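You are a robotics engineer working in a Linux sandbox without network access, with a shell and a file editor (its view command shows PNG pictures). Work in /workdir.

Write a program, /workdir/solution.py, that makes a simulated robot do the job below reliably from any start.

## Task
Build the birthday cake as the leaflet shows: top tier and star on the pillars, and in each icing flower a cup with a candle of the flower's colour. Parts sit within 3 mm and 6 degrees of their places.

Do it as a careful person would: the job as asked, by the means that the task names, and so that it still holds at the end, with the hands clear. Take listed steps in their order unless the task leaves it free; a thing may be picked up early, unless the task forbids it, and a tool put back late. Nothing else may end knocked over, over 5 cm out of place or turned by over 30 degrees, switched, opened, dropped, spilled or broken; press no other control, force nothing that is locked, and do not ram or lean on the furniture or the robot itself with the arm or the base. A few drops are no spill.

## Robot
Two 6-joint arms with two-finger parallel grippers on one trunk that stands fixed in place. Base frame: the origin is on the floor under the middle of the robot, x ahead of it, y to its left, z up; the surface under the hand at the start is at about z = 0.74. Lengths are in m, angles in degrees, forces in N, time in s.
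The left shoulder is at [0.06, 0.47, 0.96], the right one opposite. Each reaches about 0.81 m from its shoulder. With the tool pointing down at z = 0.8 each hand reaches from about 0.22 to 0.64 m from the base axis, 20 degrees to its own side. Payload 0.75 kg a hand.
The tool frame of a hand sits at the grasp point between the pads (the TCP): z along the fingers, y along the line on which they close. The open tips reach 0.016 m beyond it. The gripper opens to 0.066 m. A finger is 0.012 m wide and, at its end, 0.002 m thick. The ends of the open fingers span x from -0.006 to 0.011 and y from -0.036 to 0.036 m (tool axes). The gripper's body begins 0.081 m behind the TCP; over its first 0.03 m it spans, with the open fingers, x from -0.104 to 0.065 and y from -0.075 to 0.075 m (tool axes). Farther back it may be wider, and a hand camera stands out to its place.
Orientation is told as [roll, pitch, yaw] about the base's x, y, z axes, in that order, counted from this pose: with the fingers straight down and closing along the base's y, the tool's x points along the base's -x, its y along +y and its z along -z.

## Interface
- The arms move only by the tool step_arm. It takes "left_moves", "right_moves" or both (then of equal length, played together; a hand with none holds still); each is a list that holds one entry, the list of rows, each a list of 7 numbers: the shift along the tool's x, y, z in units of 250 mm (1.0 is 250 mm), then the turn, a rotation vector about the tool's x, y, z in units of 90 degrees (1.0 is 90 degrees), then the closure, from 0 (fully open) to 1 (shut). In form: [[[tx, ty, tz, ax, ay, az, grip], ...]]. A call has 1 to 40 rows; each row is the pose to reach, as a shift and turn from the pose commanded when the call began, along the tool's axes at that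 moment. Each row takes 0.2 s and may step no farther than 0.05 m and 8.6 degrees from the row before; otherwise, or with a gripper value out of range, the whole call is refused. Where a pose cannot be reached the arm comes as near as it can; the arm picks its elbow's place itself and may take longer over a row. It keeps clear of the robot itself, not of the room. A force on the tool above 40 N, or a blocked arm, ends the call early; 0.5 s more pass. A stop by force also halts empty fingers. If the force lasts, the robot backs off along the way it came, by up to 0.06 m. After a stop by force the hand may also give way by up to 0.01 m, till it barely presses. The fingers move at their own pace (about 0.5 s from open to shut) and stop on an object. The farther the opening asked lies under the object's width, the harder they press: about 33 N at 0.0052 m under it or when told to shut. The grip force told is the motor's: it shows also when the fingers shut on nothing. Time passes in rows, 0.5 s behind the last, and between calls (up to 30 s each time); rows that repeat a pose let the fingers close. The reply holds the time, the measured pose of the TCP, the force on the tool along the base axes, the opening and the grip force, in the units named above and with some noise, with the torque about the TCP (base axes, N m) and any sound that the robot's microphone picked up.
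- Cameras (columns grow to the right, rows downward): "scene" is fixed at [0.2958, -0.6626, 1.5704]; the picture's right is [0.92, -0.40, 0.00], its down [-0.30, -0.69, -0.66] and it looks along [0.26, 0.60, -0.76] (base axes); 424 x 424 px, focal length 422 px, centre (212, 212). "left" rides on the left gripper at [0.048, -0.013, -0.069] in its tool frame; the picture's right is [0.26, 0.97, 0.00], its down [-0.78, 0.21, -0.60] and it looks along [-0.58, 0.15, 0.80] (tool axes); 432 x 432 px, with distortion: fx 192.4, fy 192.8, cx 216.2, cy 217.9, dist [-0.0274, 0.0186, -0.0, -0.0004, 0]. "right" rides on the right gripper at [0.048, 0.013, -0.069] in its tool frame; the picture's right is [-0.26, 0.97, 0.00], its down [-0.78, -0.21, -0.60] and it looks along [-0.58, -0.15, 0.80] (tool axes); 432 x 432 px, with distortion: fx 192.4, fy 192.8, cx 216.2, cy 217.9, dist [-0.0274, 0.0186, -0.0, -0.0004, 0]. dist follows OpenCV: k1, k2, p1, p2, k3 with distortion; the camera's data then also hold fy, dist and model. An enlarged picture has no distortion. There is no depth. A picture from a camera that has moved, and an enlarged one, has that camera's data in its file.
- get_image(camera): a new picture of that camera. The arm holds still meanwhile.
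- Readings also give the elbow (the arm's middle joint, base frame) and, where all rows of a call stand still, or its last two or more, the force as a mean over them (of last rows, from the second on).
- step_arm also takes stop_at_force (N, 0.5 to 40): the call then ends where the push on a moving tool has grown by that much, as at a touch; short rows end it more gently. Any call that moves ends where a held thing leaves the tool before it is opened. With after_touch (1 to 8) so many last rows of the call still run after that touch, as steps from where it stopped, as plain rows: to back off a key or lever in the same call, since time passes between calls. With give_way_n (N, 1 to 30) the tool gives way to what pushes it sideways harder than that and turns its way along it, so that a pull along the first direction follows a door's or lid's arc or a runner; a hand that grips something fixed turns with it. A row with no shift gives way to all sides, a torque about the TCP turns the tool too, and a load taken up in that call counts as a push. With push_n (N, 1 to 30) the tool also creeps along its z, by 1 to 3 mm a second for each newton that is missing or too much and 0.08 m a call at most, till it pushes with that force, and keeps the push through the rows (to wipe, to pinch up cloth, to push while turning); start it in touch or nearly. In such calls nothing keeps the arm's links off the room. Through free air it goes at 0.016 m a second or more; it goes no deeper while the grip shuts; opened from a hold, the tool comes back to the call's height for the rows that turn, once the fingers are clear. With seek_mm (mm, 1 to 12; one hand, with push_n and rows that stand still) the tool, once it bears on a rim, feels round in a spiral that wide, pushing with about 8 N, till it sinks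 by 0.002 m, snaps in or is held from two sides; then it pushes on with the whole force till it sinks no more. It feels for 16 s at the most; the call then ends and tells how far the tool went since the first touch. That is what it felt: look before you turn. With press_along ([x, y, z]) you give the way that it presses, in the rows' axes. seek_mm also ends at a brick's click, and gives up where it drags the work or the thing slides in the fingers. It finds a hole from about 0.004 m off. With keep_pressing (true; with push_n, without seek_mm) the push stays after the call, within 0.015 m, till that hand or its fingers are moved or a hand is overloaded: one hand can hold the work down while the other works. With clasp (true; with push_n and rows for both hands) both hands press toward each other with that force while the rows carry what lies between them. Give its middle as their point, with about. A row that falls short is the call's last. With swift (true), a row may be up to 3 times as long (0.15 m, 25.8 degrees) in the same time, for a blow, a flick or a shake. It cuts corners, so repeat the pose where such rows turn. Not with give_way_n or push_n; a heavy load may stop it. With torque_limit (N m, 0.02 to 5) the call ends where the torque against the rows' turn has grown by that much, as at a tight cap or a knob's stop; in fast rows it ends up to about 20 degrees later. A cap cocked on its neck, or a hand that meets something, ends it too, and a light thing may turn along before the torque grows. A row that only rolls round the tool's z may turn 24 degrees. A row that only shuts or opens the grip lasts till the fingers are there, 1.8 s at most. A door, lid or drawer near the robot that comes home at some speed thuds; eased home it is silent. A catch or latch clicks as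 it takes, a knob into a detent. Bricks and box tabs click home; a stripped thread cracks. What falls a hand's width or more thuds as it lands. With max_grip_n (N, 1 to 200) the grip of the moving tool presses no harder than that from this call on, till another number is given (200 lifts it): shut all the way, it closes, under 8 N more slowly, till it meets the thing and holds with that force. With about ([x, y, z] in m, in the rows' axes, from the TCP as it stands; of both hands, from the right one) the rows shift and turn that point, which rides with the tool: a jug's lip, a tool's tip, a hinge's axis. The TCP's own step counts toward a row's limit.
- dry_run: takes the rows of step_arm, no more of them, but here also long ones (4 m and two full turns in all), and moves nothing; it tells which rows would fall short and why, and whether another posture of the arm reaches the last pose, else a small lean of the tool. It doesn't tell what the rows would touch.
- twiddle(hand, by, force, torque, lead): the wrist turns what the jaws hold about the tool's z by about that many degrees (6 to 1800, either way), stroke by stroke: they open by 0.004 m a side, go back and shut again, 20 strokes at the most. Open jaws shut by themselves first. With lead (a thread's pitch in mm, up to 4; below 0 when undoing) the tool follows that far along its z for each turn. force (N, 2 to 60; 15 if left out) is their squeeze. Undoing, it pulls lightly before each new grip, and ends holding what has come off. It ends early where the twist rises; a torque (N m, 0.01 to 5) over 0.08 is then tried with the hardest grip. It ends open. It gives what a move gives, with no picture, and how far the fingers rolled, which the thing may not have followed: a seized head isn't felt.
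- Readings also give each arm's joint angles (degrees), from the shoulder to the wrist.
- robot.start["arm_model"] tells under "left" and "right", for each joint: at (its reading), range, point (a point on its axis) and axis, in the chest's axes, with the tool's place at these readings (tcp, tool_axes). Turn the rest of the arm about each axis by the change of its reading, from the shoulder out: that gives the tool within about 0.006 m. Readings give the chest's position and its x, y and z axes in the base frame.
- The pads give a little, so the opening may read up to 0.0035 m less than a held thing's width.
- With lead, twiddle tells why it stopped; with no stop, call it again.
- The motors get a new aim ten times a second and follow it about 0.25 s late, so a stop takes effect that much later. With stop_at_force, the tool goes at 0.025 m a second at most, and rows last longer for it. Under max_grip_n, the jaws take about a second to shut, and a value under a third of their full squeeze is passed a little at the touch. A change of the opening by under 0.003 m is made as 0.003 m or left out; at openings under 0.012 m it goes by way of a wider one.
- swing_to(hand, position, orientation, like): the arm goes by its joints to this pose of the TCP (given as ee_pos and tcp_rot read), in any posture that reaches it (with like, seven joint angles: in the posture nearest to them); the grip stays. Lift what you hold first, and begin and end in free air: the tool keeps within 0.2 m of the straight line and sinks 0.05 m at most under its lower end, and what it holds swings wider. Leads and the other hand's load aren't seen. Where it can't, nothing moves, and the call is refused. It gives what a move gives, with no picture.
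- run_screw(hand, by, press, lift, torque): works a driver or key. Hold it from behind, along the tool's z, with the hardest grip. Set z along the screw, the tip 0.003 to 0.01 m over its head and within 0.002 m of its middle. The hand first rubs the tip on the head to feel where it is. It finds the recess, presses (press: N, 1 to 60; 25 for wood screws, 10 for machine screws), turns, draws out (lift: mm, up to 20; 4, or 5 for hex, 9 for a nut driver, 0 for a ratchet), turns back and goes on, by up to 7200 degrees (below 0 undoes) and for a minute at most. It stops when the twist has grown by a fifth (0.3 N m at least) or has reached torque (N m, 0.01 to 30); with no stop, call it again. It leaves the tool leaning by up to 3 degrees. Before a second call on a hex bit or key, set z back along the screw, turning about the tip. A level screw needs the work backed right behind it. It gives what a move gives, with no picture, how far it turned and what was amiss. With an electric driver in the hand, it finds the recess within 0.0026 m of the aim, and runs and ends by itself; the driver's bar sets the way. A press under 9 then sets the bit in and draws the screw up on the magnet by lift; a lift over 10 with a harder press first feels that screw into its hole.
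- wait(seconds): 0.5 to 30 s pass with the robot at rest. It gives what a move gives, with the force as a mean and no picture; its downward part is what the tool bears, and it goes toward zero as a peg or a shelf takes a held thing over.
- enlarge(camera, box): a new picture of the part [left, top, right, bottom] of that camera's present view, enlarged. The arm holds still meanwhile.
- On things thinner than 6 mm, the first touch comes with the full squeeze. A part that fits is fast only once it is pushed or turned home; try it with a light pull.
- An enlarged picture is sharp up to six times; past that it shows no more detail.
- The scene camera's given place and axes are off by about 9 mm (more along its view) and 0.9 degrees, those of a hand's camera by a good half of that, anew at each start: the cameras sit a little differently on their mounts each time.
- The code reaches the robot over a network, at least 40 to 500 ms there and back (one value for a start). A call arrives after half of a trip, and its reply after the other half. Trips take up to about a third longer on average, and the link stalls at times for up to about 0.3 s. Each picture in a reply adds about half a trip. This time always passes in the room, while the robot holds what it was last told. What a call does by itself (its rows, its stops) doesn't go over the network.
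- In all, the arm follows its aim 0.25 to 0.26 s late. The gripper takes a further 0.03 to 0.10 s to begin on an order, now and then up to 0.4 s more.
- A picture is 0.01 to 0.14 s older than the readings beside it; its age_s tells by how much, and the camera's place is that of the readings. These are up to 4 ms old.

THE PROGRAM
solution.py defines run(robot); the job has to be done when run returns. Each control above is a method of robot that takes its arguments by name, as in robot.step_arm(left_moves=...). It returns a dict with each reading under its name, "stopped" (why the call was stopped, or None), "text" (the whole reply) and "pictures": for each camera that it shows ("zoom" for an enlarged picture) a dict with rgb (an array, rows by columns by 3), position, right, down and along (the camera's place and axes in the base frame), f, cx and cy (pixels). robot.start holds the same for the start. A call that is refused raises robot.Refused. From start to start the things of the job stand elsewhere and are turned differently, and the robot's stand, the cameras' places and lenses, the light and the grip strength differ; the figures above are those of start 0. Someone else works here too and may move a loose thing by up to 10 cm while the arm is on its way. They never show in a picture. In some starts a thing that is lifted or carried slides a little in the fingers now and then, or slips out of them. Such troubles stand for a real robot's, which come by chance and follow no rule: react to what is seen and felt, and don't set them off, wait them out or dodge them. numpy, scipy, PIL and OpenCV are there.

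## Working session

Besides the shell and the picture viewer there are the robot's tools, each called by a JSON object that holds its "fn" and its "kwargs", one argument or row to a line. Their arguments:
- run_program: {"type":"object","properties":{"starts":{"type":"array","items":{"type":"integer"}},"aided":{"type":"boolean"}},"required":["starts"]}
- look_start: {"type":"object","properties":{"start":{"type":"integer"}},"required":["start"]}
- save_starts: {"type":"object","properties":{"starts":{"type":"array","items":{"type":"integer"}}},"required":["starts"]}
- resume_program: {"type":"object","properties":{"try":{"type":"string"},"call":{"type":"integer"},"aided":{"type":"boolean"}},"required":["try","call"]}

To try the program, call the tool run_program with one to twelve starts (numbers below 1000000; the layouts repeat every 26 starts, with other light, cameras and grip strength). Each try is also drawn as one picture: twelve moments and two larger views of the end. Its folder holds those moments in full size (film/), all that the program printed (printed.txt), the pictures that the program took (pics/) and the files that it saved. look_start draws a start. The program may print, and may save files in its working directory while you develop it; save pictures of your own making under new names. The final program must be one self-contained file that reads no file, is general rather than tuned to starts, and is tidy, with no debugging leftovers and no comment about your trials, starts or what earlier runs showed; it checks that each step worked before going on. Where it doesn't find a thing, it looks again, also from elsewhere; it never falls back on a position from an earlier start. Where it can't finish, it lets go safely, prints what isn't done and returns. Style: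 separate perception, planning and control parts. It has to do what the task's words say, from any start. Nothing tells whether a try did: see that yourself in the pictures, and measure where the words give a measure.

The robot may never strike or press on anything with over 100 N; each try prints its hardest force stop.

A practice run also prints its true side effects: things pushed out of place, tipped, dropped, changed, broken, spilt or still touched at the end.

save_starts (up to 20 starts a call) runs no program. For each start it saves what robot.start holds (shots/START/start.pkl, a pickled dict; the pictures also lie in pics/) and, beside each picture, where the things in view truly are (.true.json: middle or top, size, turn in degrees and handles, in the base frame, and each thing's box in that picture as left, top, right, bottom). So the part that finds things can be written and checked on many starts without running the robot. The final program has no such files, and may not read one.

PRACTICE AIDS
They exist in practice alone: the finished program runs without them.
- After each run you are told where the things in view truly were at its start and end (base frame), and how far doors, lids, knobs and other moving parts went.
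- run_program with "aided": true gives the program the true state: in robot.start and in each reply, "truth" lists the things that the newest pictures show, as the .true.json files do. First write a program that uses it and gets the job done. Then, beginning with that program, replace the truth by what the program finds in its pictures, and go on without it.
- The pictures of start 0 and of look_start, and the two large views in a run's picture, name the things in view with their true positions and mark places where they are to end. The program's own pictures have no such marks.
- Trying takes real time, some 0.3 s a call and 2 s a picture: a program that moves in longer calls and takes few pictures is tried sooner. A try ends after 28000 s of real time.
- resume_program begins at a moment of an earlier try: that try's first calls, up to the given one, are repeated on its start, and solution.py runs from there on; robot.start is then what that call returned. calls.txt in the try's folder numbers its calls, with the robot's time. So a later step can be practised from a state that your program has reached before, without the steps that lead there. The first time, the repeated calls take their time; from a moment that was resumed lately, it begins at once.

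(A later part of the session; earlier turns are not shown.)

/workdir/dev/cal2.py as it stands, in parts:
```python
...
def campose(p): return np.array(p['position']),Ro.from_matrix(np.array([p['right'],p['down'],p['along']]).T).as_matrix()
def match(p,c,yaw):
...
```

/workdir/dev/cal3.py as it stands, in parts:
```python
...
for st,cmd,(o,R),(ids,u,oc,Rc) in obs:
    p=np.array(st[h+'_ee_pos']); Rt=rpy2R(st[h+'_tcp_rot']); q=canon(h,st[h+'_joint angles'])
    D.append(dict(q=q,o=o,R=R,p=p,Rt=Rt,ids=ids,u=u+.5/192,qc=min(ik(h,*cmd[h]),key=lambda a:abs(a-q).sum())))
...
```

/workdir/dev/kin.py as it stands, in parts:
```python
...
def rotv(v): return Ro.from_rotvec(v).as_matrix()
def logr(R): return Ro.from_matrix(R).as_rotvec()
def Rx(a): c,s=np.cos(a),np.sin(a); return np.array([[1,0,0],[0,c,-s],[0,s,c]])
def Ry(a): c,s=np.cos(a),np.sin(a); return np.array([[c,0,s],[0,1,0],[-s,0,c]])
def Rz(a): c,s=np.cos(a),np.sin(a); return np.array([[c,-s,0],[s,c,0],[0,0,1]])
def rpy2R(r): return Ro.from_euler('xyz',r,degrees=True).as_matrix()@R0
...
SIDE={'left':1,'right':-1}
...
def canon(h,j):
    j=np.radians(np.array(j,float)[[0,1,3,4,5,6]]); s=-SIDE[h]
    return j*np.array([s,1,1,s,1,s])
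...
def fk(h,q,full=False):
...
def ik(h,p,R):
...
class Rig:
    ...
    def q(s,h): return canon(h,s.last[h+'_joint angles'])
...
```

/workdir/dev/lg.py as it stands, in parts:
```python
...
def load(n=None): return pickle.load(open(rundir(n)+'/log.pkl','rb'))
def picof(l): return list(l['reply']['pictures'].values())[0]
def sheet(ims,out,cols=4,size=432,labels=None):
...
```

View /tmp/a.png

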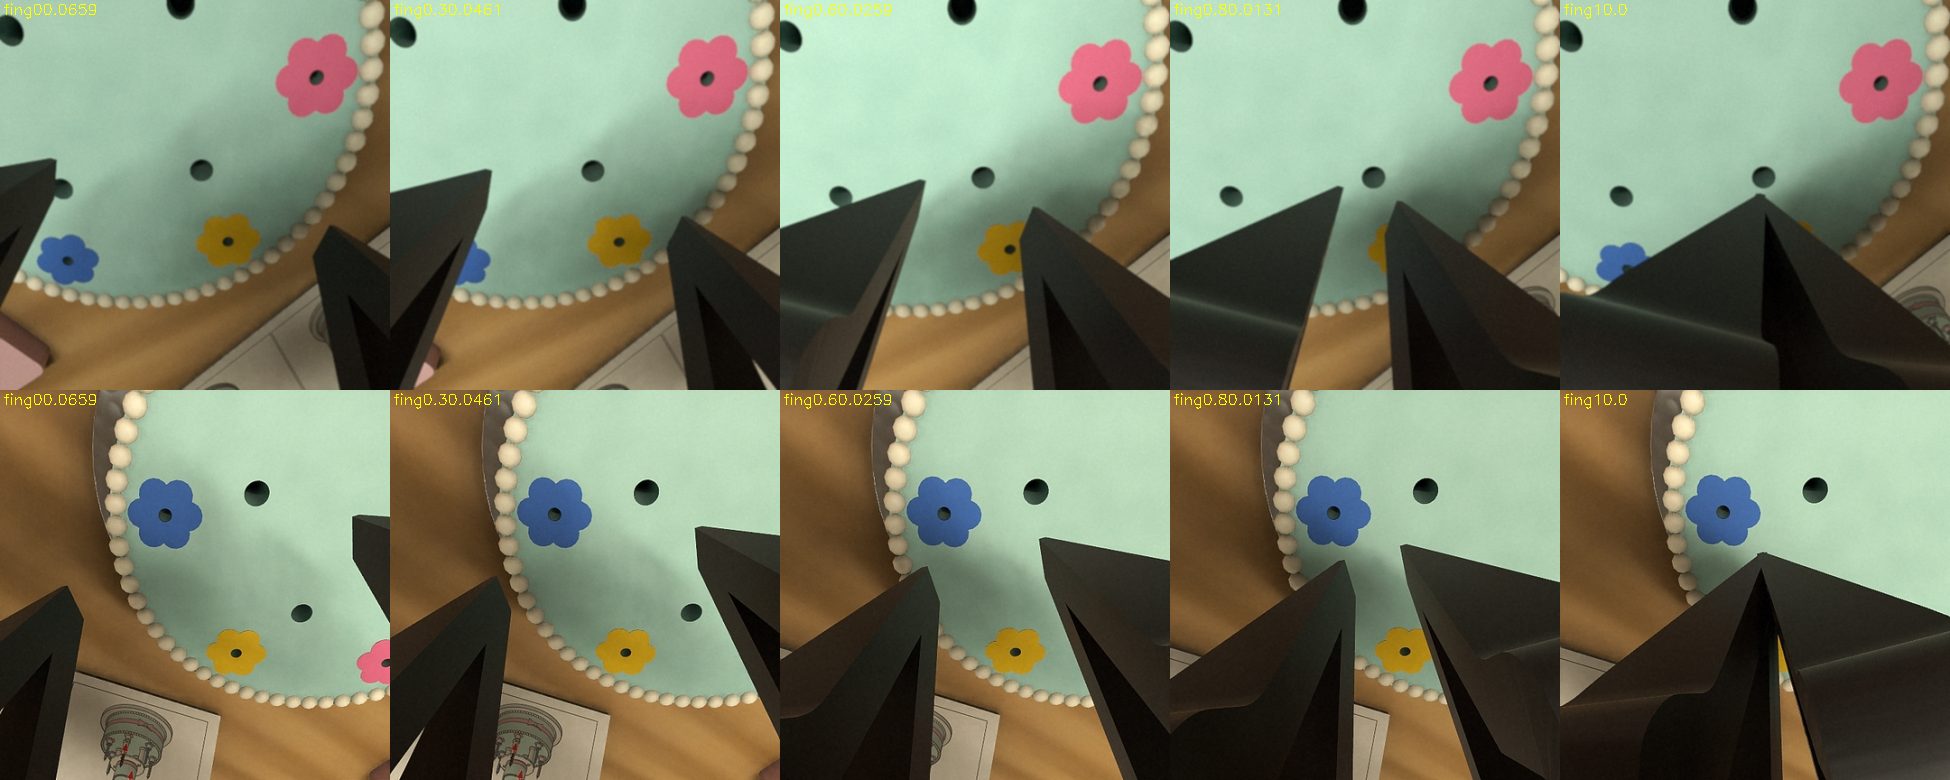

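View /tmp/b.png

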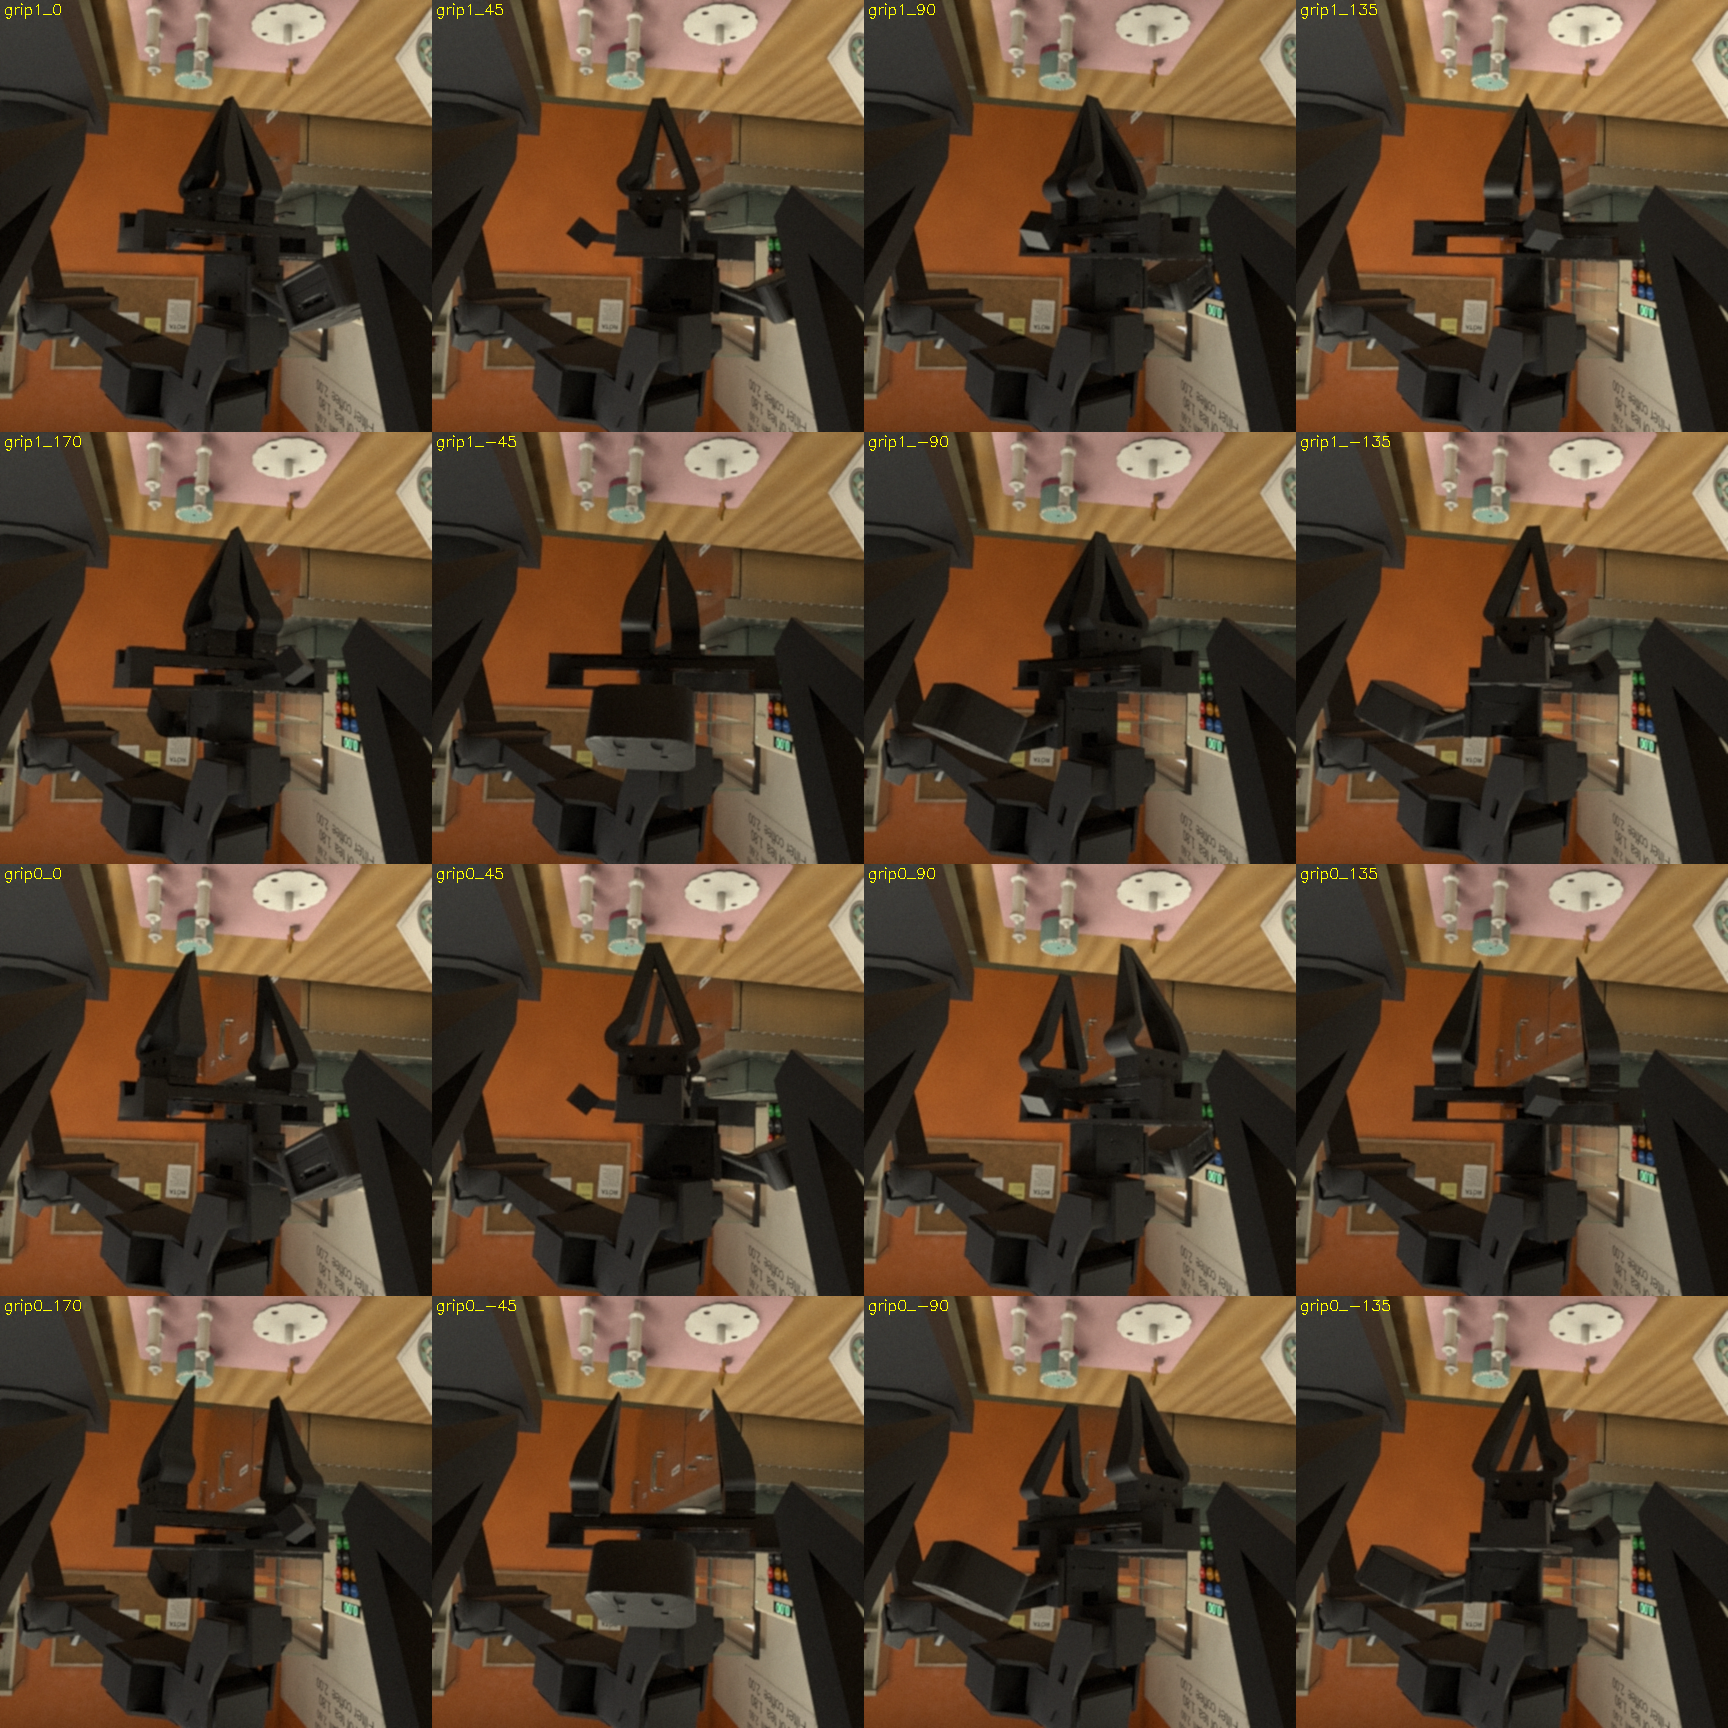

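```bash
cd /workdir/dev; cat > cal4.py <<'E'
from cal2 import *
import sys,os
MO={h:np.array([.0476,-.0128*s,-.068]) for h,s in SIDE.items()}
MR={h:Ro.from_matrix(np.array([[.2555*s,-.7756,-.5773],[.9668,.2048*s,.1527*s],[0,-.5971,.8021]])).as_matrix() for h,s in SIDE.items()}
def grav(h,q):
    p,R,ax,pt=fk(h,q,True); E=pt[2];W=pt[3]
    ms=[(.8,(pt[1]+E)/2,1),(.7,(E+W)/2,3),(.9,W+R@np.array([-.01,0,.09]),5)]
    return np.array([sum(ax[j]@np.cross(x-pt[j],[0,0,-9.81*m]) for m,x,k in ms if k>=j) for j in range(6)])
def getD(run,h,c,yaw):
    D=[]
    for l in load(run):
        if l['tag']!='cake' or l['args']['camera']!=h: continue
        p=picof(l)
        try: m=match(p,c,yaw)
        except Exception: continue
        if m is None or len(m[0])<8: continue
        o,R=campose(p); q=canon(h,l['state'][h+'_joint angles']); Rt=R@MR[h].T; pt=o-Rt@MO[h]
        q2=min(ik(h,pt,Rt),key=lambda a:abs(a-q).sum())
        D.append(dict(q=q2,qr=q,ids=m[0],u=m[1]+.5/192,qc=min(ik(h,*l['cmd'][h]),key=lambda a:abs(a-q).sum()),g=grav(h,q),oc=m[2],Rc=m[3]))
    return D
def fk2(h,q,g):
    S=np.array([.06,.47*SIDE[h],.96])
    A=Rz(q[0])@Ry(q[1]); E=S+A@np.array([.05955+g[0],g[1],.3+g[2]])
    B=A@Ry(q[2])@Rx(g[4]); W=E+B@np.array([0,0,.3+g[3]])
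    C=B@Rz(q[3])@Rx(g[5])@Ry(q[4]); R=C@Rx(g[6])@Rz(q[5]); return W+R[:,2]*.1998,R
def fit(name,n,f):
    def res(x):
        r=[]
        for d in D:
            p,R=f(d,x[6:]); o=p+R@(MO[h]+x[:3]); Rc=R@MR[h]@rotv(x[3:6])
            r.append(np.r_[((o+Rc@d['Rc'].T@(c-d['oc']))-c)*1000,np.degrees(logr(Rc@d['Rc'].T))*2])
        return np.r_[np.ravel(r),x*3]
    s=least_squares(res,np.zeros(6+n),loss='soft_l1',f_scale=.5); r=s.fun[:6*len(D)].reshape(-1,6)
    print(name,'rms mm',r[:,:3].std(0).round(2),'deg',(r[:,3:].std(0)/2).round(2),'mount',(s.x[:3]*1000).round(1),np.degrees(s.x[3:6]).round(2),'\n   ',(s.x[6:]*1000).round(1)); return r,s.x
if __name__=='__main__':
  for run,h,c,yaw in [(6,'left',[.394,.02,.822],62),(6,'right',[.394,.02,.822],62)]:
    c=np.array(c); D=getD(run,h,c,np.radians(yaw)); print(h,len(D),np.degrees(np.std([d['q']-d['qr'] for d in D],0)))
    def base(p,R,x): return rotv(x[:3])@(p-c)+c+x[3:6],rotv(x[:3])@R
    fit('joint',6,lambda d,x:fk(h,d['q']+x))
    fit('+base',12,lambda d,x:base(*fk(h,d['q']+x[:6]),x[6:]))
    fit('+base+flex',18,lambda d,x:base(*fk(h,d['q']+x[:6]+x[12:18]*d['g']),x[6:]))
    fit('+base+lash',18,lambda d,x:base(*fk(h,d['q']+x[:6]+x[12:18]*np.tanh(d['g']/.05)),x[6:]))
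    fit('+base+dirlash',18,lambda d,x:base(*fk(h,d['q']+x[:6]+x[12:18]*np.sign(d['qc']-d['qr'])),x[6:]))
    fit('+base+geom',19,lambda d,x:base(*fk2(h,d['q']+x[:6],x[12:]),x[6:]))
    fit('+base+gear',18,lambda d,x:base(*fk(h,d['q']*(1+x[12:18])+x[:6]),x[6:]))
    fit('+base+ecc',24,lambda d,x:base(*fk(h,d['q']+x[12:18]*np.sin(d['q'])+x[18:24]*np.cos(d['q'])+x[:6]),x[6:]))
E
python3 cal4.py
```

```text
left 13 [0.0586 0.1285 0.2554 0.0452 0.2271 0.0841]
joint rms mm [0.52 0.57 0.4 ] deg [0.25 0.26 0.05] mount [ 4.6 -1.6 -0.7] [-0.18 -0.39  0.89] 
    [ 17.1   8.8 -12.  -14.3  41.8  16.5]
+base rms mm [0.18 0.19 0.16] deg [0.16 0.15 0.04] mount [ 4.7 -1.8 -0.1] [-0.29 -0.17  0.41] 
    [  1.7  11.9  -2.5 -14.3  43.    7.5  -3.8  -5.1  -3.    9.    1.8   5.2]
+base+flex rms mm [0.17 0.2  0.16] deg [0.15 0.13 0.04] mount [ 4.8 -1.8 -1.1] [-0.28 -0.17  0.43] 
    [  2.    2.    2.5 -13.8  43.2   7.8   4.    1.4  -2.5   8.1   2.7  -1.6   0.   -0.1  -1.2  -8.8  -6.8  -4.3]
+base+lash rms mm [0.18 0.2  0.16] deg [0.16 0.14 0.04] mount [ 4.7 -1.8 -0.3] [-0.28 -0.18  0.41] 
    [  1.8   4.7  -1.2 -14.1  43.    7.6  -1.9  -3.6  -2.8   8.8   2.    3.6  -0.    4.7  -1.2  -0.4  -0.2  -0.7]
+base+dirlash rms mm [0.16 0.2  0.16] deg [0.15 0.15 0.05] mount [ 4.7 -1.9 -0.2] [-0.29 -0.17  0.41] 
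    [  1.6   6.3  -1.4 -14.3  43.    7.4  -4.1  -5.4  -3.1   9.1   1.8   5.4  -0.1  -6.3   1.4  -0.2  -0.   -0.2]
+base+geom rms mm [0.18 0.14 0.15] deg [0.15 0.15 0.04] mount [ 4.7 -1.9 -0.2] [-0.3  -0.16  0.39] 
    [  1.5   6.3   5.5 -15.3  43.5   7.   -5.2  -7.6  -2.8   8.6   1.1   6.4   2.5   1.6  -0.4   0.1   1.2  -0.3   0.1]
+base+gear rms mm [0.21 0.19 0.15] deg [0.15 0.14 0.04] mount [ 4.7 -1.8 -0.6] [-0.3  -0.17  0.41] 
    [  2.2   7.5  -0.1 -14.   43.2   7.5  -4.7  -5.5  -2.5   9.7   1.2   3.5   1.    1.3  -0.   -0.2   1.4   0.1]
+base+ecc rms mm [0.15 0.21 0.16] deg [0.15 0.13 0.03] mount [ 4.7 -1.9 -2.1] [-0.31 -0.17  0.42] 
    [  3.1   3.9  -0.4 -17.7  43.4   7.7   7.1   2.5  -1.8   8.7   3.1  -5.3   0.9  -6.3  -2.1   8.6   1.4   0.2  -2.2  -5.4   1.8   2.9  -0.1  -0. ]
right 39 [0.0893 0.0975 0.1748 0.1324 0.1346 0.2018]
joint rms mm [0.38 0.31 0.29] deg [0.1  0.14 0.05] mount [-0.3 -6.1 -0.9] [-0.65  0.31 -0.6 ] 
    [ -5.1  -5.6   5.2   1.2   6.  -12. ]
+base rms mm [0.17 0.13 0.14] deg [0.08 0.11 0.05] mount [ 0.1 -5.8 -1.5] [-0.73  0.29 -0.58] 
    [ -2.3  -6.7  10.7   1.4   5.8 -11.4   0.2   2.8  -1.2   2.7   0.9   0.9]
+base+flex rms mm [0.15 0.13 0.14] deg [0.08 0.11 0.05] mount [ 0.1 -5.8 -1.5] [-0.73  0.29 -0.58] 
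    [ -2.2 -10.4  11.6   1.4   5.8 -11.4  -1.8   4.2  -1.2   2.6   0.7  -0.7  -0.    0.1  -0.1  -1.6  -0.4  -8.3]
+base+lash rms mm [0.16 0.13 0.14] deg [0.08 0.11 0.05] mount [ 0.1 -5.8 -1.5] [-0.73  0.29 -0.58] 
    [ -2.2  -3.9   5.4   1.4   5.8 -11.4  -0.7   3.4  -1.2   2.6   0.7   0.2   0.   -3.9   5.4  -0.3  -0.   -0.6]
+base+dirlash rms mm [0.16 0.13 0.14] deg [0.08 0.11 0.05] mount [ 0.1 -5.8 -1.5] [-0.73  0.3  -0.58] 
    [ -2.3  -3.2  10.6   1.4   5.7 -11.4   0.4   2.6  -1.2   2.7   0.9   1.1  -0.    3.2   0.   -0.1  -0.   -0.1]
+base+geom rms mm [0.15 0.13 0.13] deg [0.08 0.11 0.05] mount [ 0.1 -5.8 -1.5] [-0.73  0.29 -0.57] 
    [ -2.4   1.6   2.4   1.6   5.8 -11.3  -0.    2.5  -1.3   2.8   0.9   0.7  -2.5  -0.1   0.6  -0.1  -0.5   0.2  -0.3]
+base+gear rms mm [0.16 0.14 0.14] deg [0.08 0.11 0.05] mount [ 0.1 -5.8 -1.5] [-0.74  0.29 -0.58] 
    [ -2.4  -8.7  12.5   1.4   5.8 -11.4  -0.    3.   -1.3   3.    1.    0.4   0.4   0.4  -0.3  -0.    0.   -0.1]
+base+ecc rms mm [0.16 0.12 0.13] deg [0.08 0.11 0.05] mount [ 0.1 -5.8 -1.6] [-0.74  0.29 -0.58] 
    [ -3.1  -6.   11.5   1.4   5.9 -11.4   0.5   2.6  -1.8   3.2   0.8   0.9   1.2  -0.9  -0.    0.2  -0.5  -0.3   1.2  -0.6   0.7   0.2  -0.4  -0. ]
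```

```bash
cd /workdir/dev; cat > grp.py <<'E'
import cal4; from cal4 import *
c=np.array([.394,.02,.822]); CAL={}
def base(p,R,x): return rotv(x[:3])@(p-c)+c+x[3:6],rotv(x[:3])@R
cal4.c=c
for h in SIDE:
    cal4.h=h; cal4.D=getD(6,h,c,np.radians(62)); CAL[h]=fit('b',12,lambda d,x:base(*fk(h,d['q']+x[:6]),x[6:]))[1]
def tool(h,l):
    q=min(ik(h,np.array(l['state'][h+'_ee_pos']),rpy2R(l['state'][h+'_tcp_rot'])),key=lambda a:abs(a-canon(h,l['state'][h+'_joint angles'])).sum()); x=CAL[h][6:]
    return base(*fk(h,q+x[:6]),x[6:])
ims=[]
for l in load(6):
    if l['name']=='enlarge' and l['tag'] in('grip1_45','grip1_-135','grip1_135','grip0_135'):
        p=picof(l); t,R=tool('left',l); o=t+R@(MO['left']+CAL['left'][:3]); Rc=R@MR['left']@rotv(CAL['left'][3:6])
        t,R=tool('right',l); S=4
        a,z=np.meshgrid(np.arange(-130*S,100*S)/S/1000,-np.arange(-30*S,200*S)/S/1000)
        P=np.stack([a,0*a,z],-1) if l['tag'] in('grip1_45','grip1_-135') else np.stack([0*a,a,z],-1)
        C=(P@R.T+t-o)@Rc; u=(C[...,0]/C[...,2]*p['f']+p['cx']-.5).astype('f'); v=(C[...,1]/C[...,2]*p['f']+p['cy']-.5).astype('f')
        im=cv2.remap(((p['rgb']/255.)**.5*255).astype(np.uint8),u,v,cv2.INTER_CUBIC)
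        for k in range(-130,100,10):
            cv2.line(im,((k+130)*S,0),((k+130)*S,920),(0,255,0) if k==0 else (150,150,200),1) if k%20==0 else 0; cv2.putText(im,str(k),((k+130)*S+2,12),0,.4,(0,0,0)) if k%20==0 else 0
        for k in range(-20,200,20):
            cv2.line(im,(0,(k+30)*S),(920,(k+30)*S),(0,255,0) if k==0 else (150,150,200),1); cv2.putText(im,str(-k),(0,(k+30)*S-2),0,.4,(255,255,0))
        ims.append(im); print(l['tag'],R.T@(o-t))
sheet(ims,'/tmp/a.png',2,920)
E
python3 grp.py
```

```text
Traceback (most recent call last):
  File "/workdir/dev/grp.py", line 1, in <module>
    import cal4; from cal4 import *
    ^^^^^^^^^^^
  File "/workdir/dev/cal4.py", line 1, in <module>
    from cal2 import *
  File "/workdir/dev/cal2.py", line 1, in <module>
    from cal1 import *
  File "/workdir/dev/cal1.py", line 1, in <module>
    from kin import *; from lg import *
    ^^^^^^^^^^^^^^^^^
  File "/workdir/dev/kin.py", line 2, in <module>
    from scipy.spatial.transform import Rotation as Ro
  File "scipy/spatial/_ckdtree.pyx", line 11, in init scipy.spatial._ckdtree
  File "/workdir/dev/grp.py", line 2, in <module>
    c=np.array([.394,.02,.822]); CAL={}
      ^^
NameError: name 'np' is not defined
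```

View /tmp/a.png

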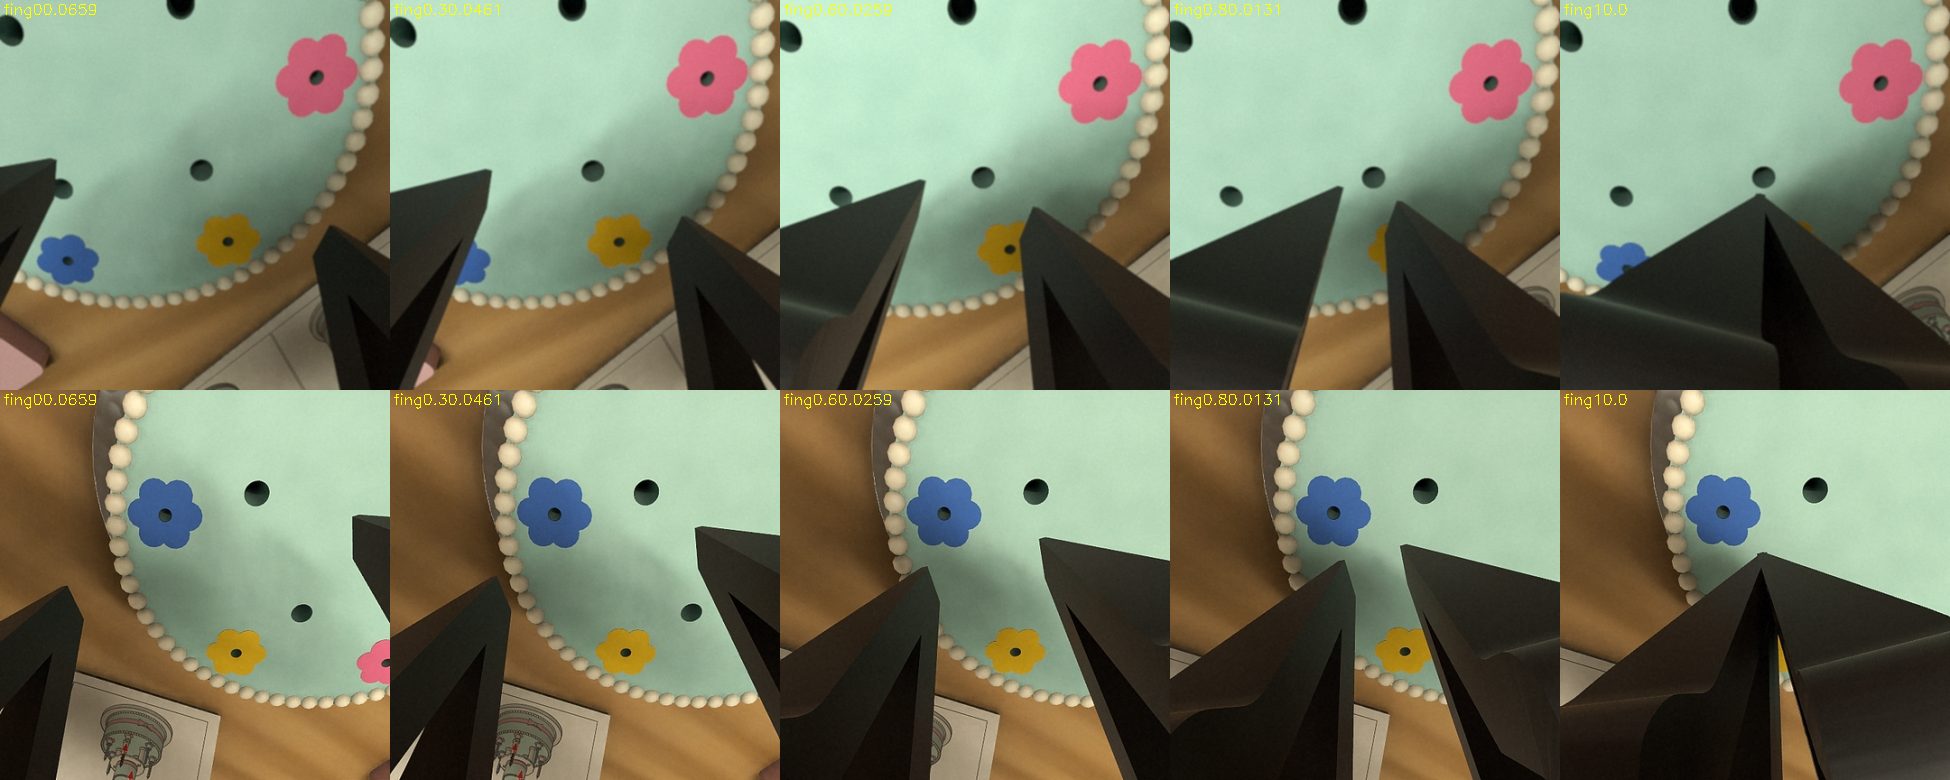

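```bash
cd /workdir/dev; mv grp.py gripview.py; rm -rf __pycache__ /tmp/a.png; python3 gripview.py 2>&1 | tail -5
```

```text
    [ -2.3  -6.7  10.7   1.4   5.8 -11.4   0.2   2.8  -1.2   2.7   0.9   0.9]
grip1_45 [-0.0259  0.2808 -0.0977]
grip1_135 [ 0.2805  0.0252 -0.0978]
grip1_-135 [ 0.0231 -0.2797 -0.1021]
grip0_135 [ 0.2795  0.0258 -0.0971]
```

View /tmp/a.png

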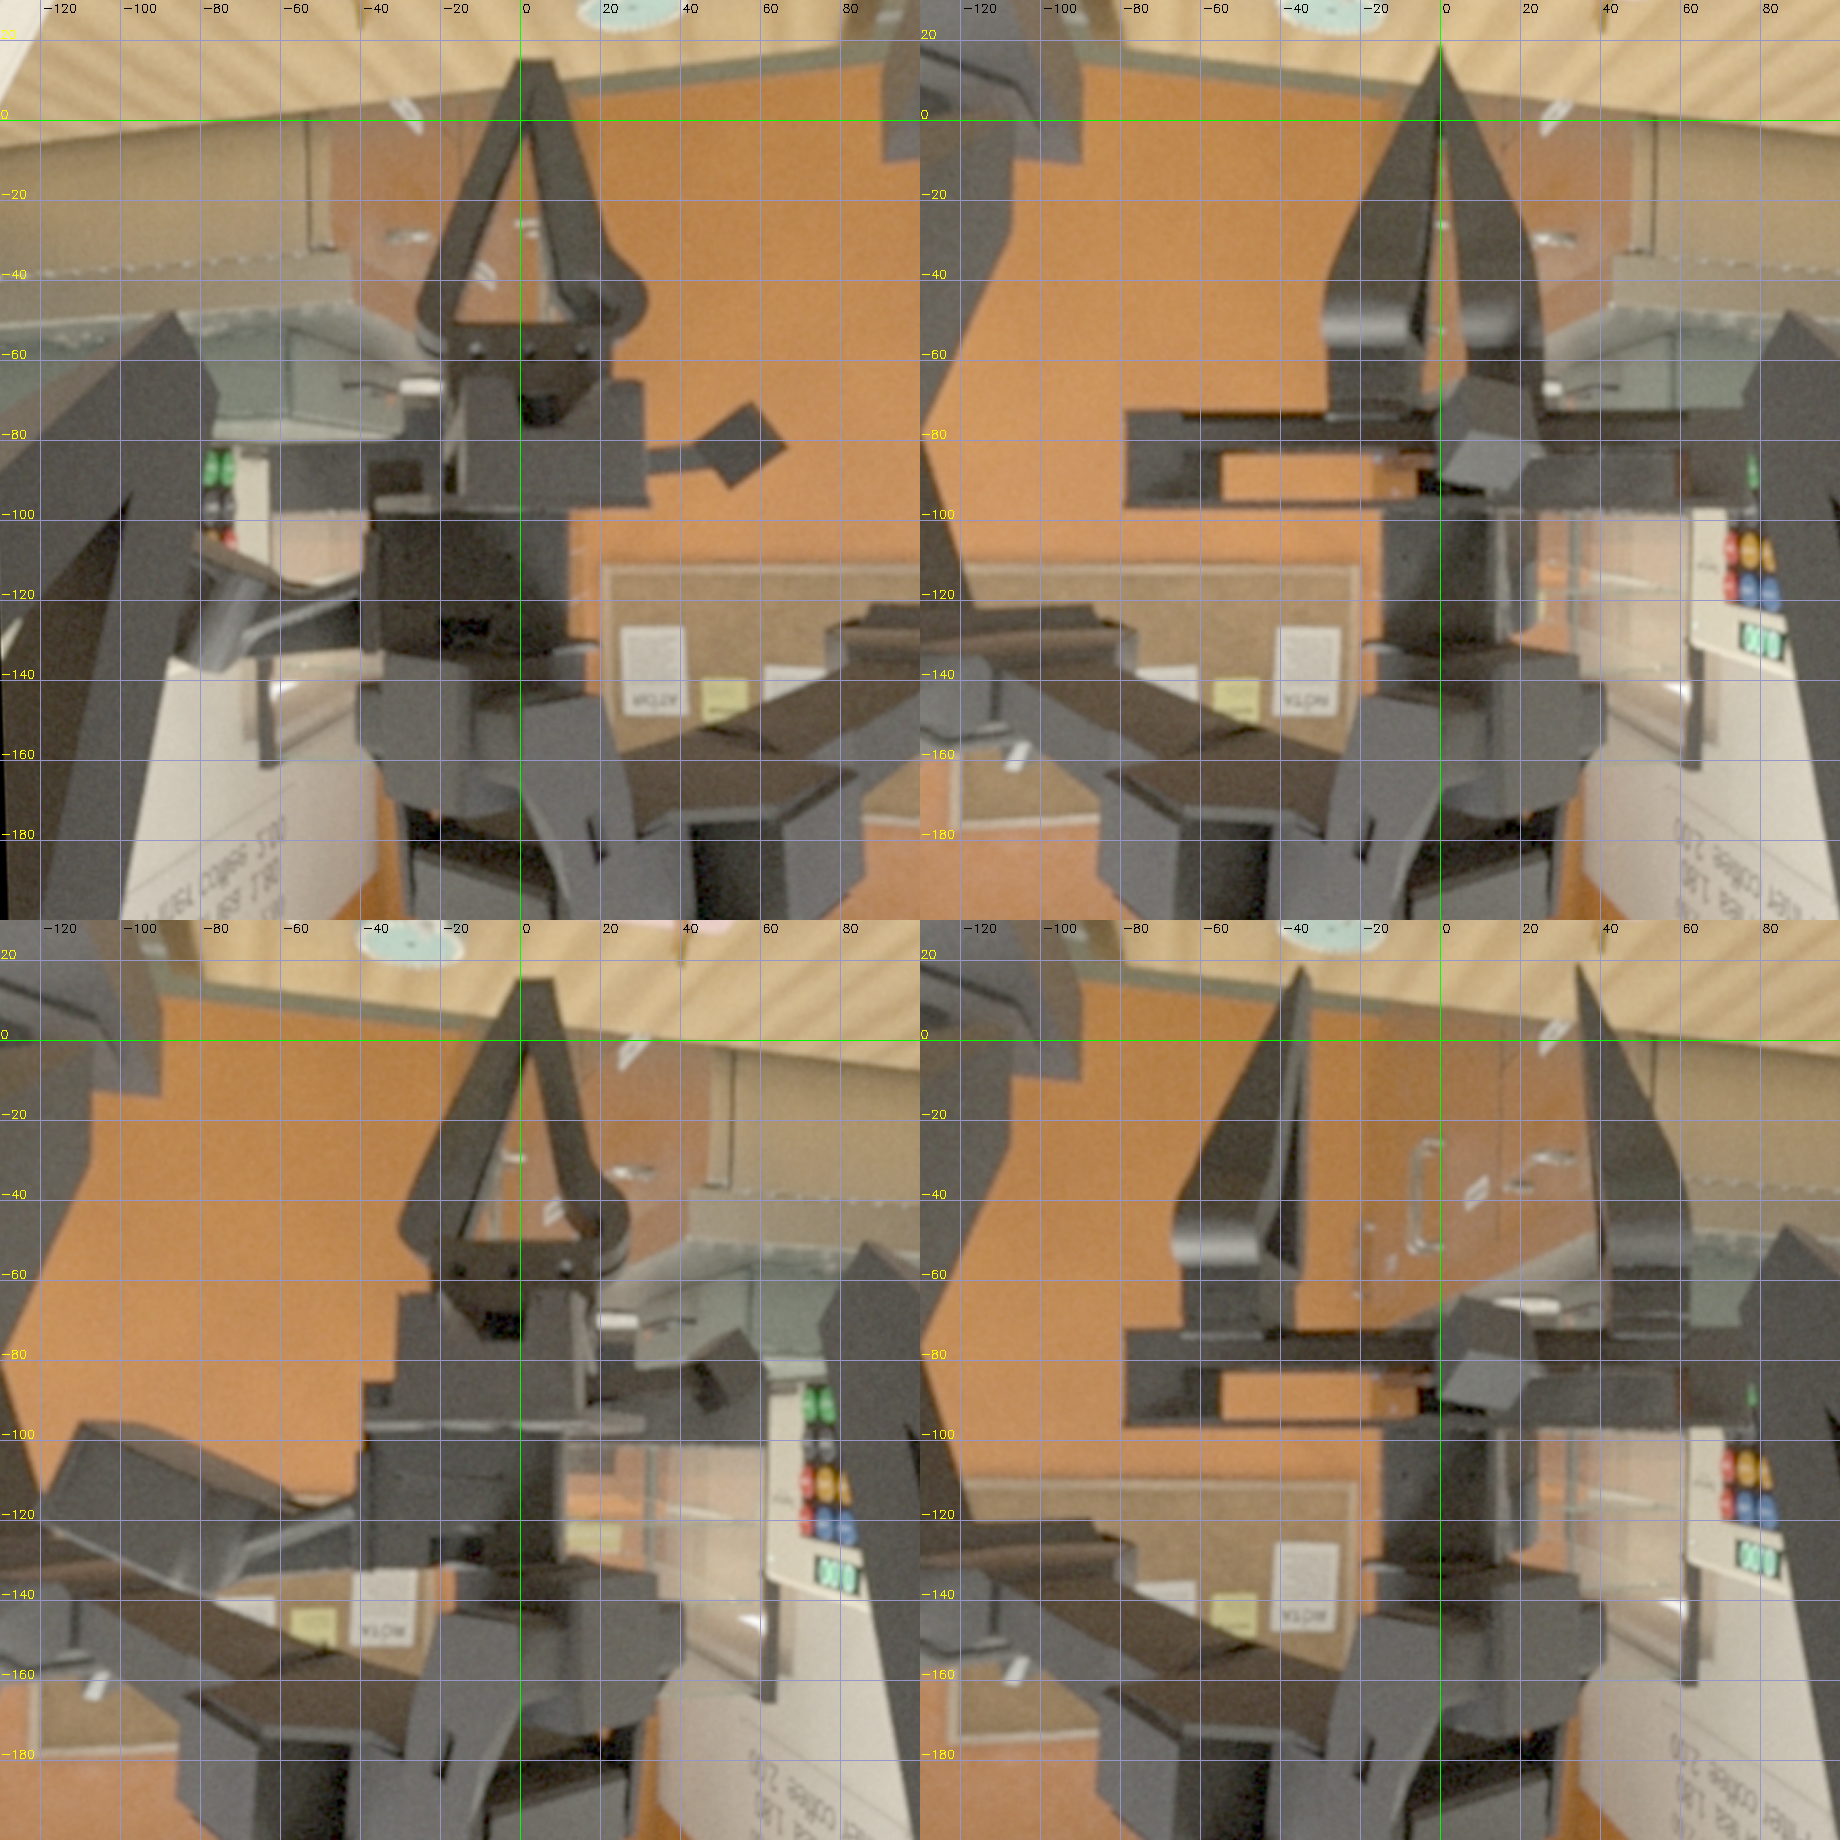

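```bash
cd /workdir/dev; cat > partview.py <<'E'
import cal4; from cal4 import *
c=np.array([.392,-.1,.822]); h='right'
def base(p,R,x): return rotv(x[:3])@(p-c)+c+x[3:6],rotv(x[:3])@R
cal4.c=c; cal4.h=h; cal4.D=getD(5,h,c,np.radians(116)); X=fit('b',12,lambda d,x:base(*fk(h,d['q']+x[:6]),x[6:]))[1]
def cam(l):
    o,R=campose(picof(l)); Rt=R@MR[h].T; pt=o-Rt@MO[h]
    q=min(ik(h,pt,Rt),key=lambda a:abs(a-canon(h,l['state'][h+'_joint angles'])).sum()); x=X[6:]
    t,R=base(*fk(h,q+x[:6]),x[6:]); return t+R@(MO[h]+X[:3]),R@MR[h]@rotv(X[3:6])
ims=[]
C={'pillar40':([.373,-.317],50,None),'plate40':([.55,-.337],25,None),'tier40':([.436,-.445],35,None),'star40':([.585,-.435],30,-87),'plate0':([.55,-.337],55,'top')}
for l in load(5):
    if l['name']=='enlarge' and l['tag'] in C:
        p=picof(l); o,Rc=cam(l); xy,r,yaw=C[l['tag']]; t=np.r_[xy,.76]; S=320/r
        ex=np.cross(t-o,[0,0,1]); ex/=np.linalg.norm(ex); ez=np.array([0,0,1.]); z0=2*r-8
        if yaw=='top': ex=Rz(np.radians(-87))[:,0]; ez=Rz(np.radians(-87))[:,1]; t[2]=.763; z0=r
        elif yaw: ex=Rz(np.radians(yaw))[:,0]
        a,z=np.meshgrid((np.arange(640)/S-r)/1000,(z0-np.arange(640)/S)/1000)
        Cc=(t+a[...,None]*ex+z[...,None]*ez-o)@Rc; u=(Cc[...,0]/Cc[...,2]*p['f']+p['cx']-.5).astype('f'); v=(Cc[...,1]/Cc[...,2]*p['f']+p['cy']-.5).astype('f')
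        im=cv2.remap(((p['rgb']/255.)**.6*255).astype(np.uint8),u,v,cv2.INTER_CUBIC); ov=im.copy()
        for k in range(-100,100,5):
            x=int((k+r)*S); y=int((z0-k)*S); cv2.line(ov,(x,0),(x,640),(0,0,255),1); cv2.line(ov,(0,y),(640,y),(0,0,255),1)
        im=cv2.addWeighted(im,.8,ov,.2,0)
        for k in range(-100,100,10): cv2.putText(im,str(k),(int((k+r)*S),12),0,.4,(0,0,0)); cv2.putText(im,str(k),(0,int((z0-k)*S)),0,.4,(0,0,0))
        ims.append(im); print(l['tag'],o-t)
sheet(ims,'/tmp/a.png',3,640)
E
python3 partview.py 2>&1 | tail -5
```

```text
pillar40 [-0.168  -0.0492  0.1402]
plate0 [-0.0562  0.0124  0.1765]
plate40 [-0.1655 -0.0182  0.1209]
tier40 [-0.1824  0.0192  0.1491]
star40 [-0.1582  0.0144  0.1137]
```

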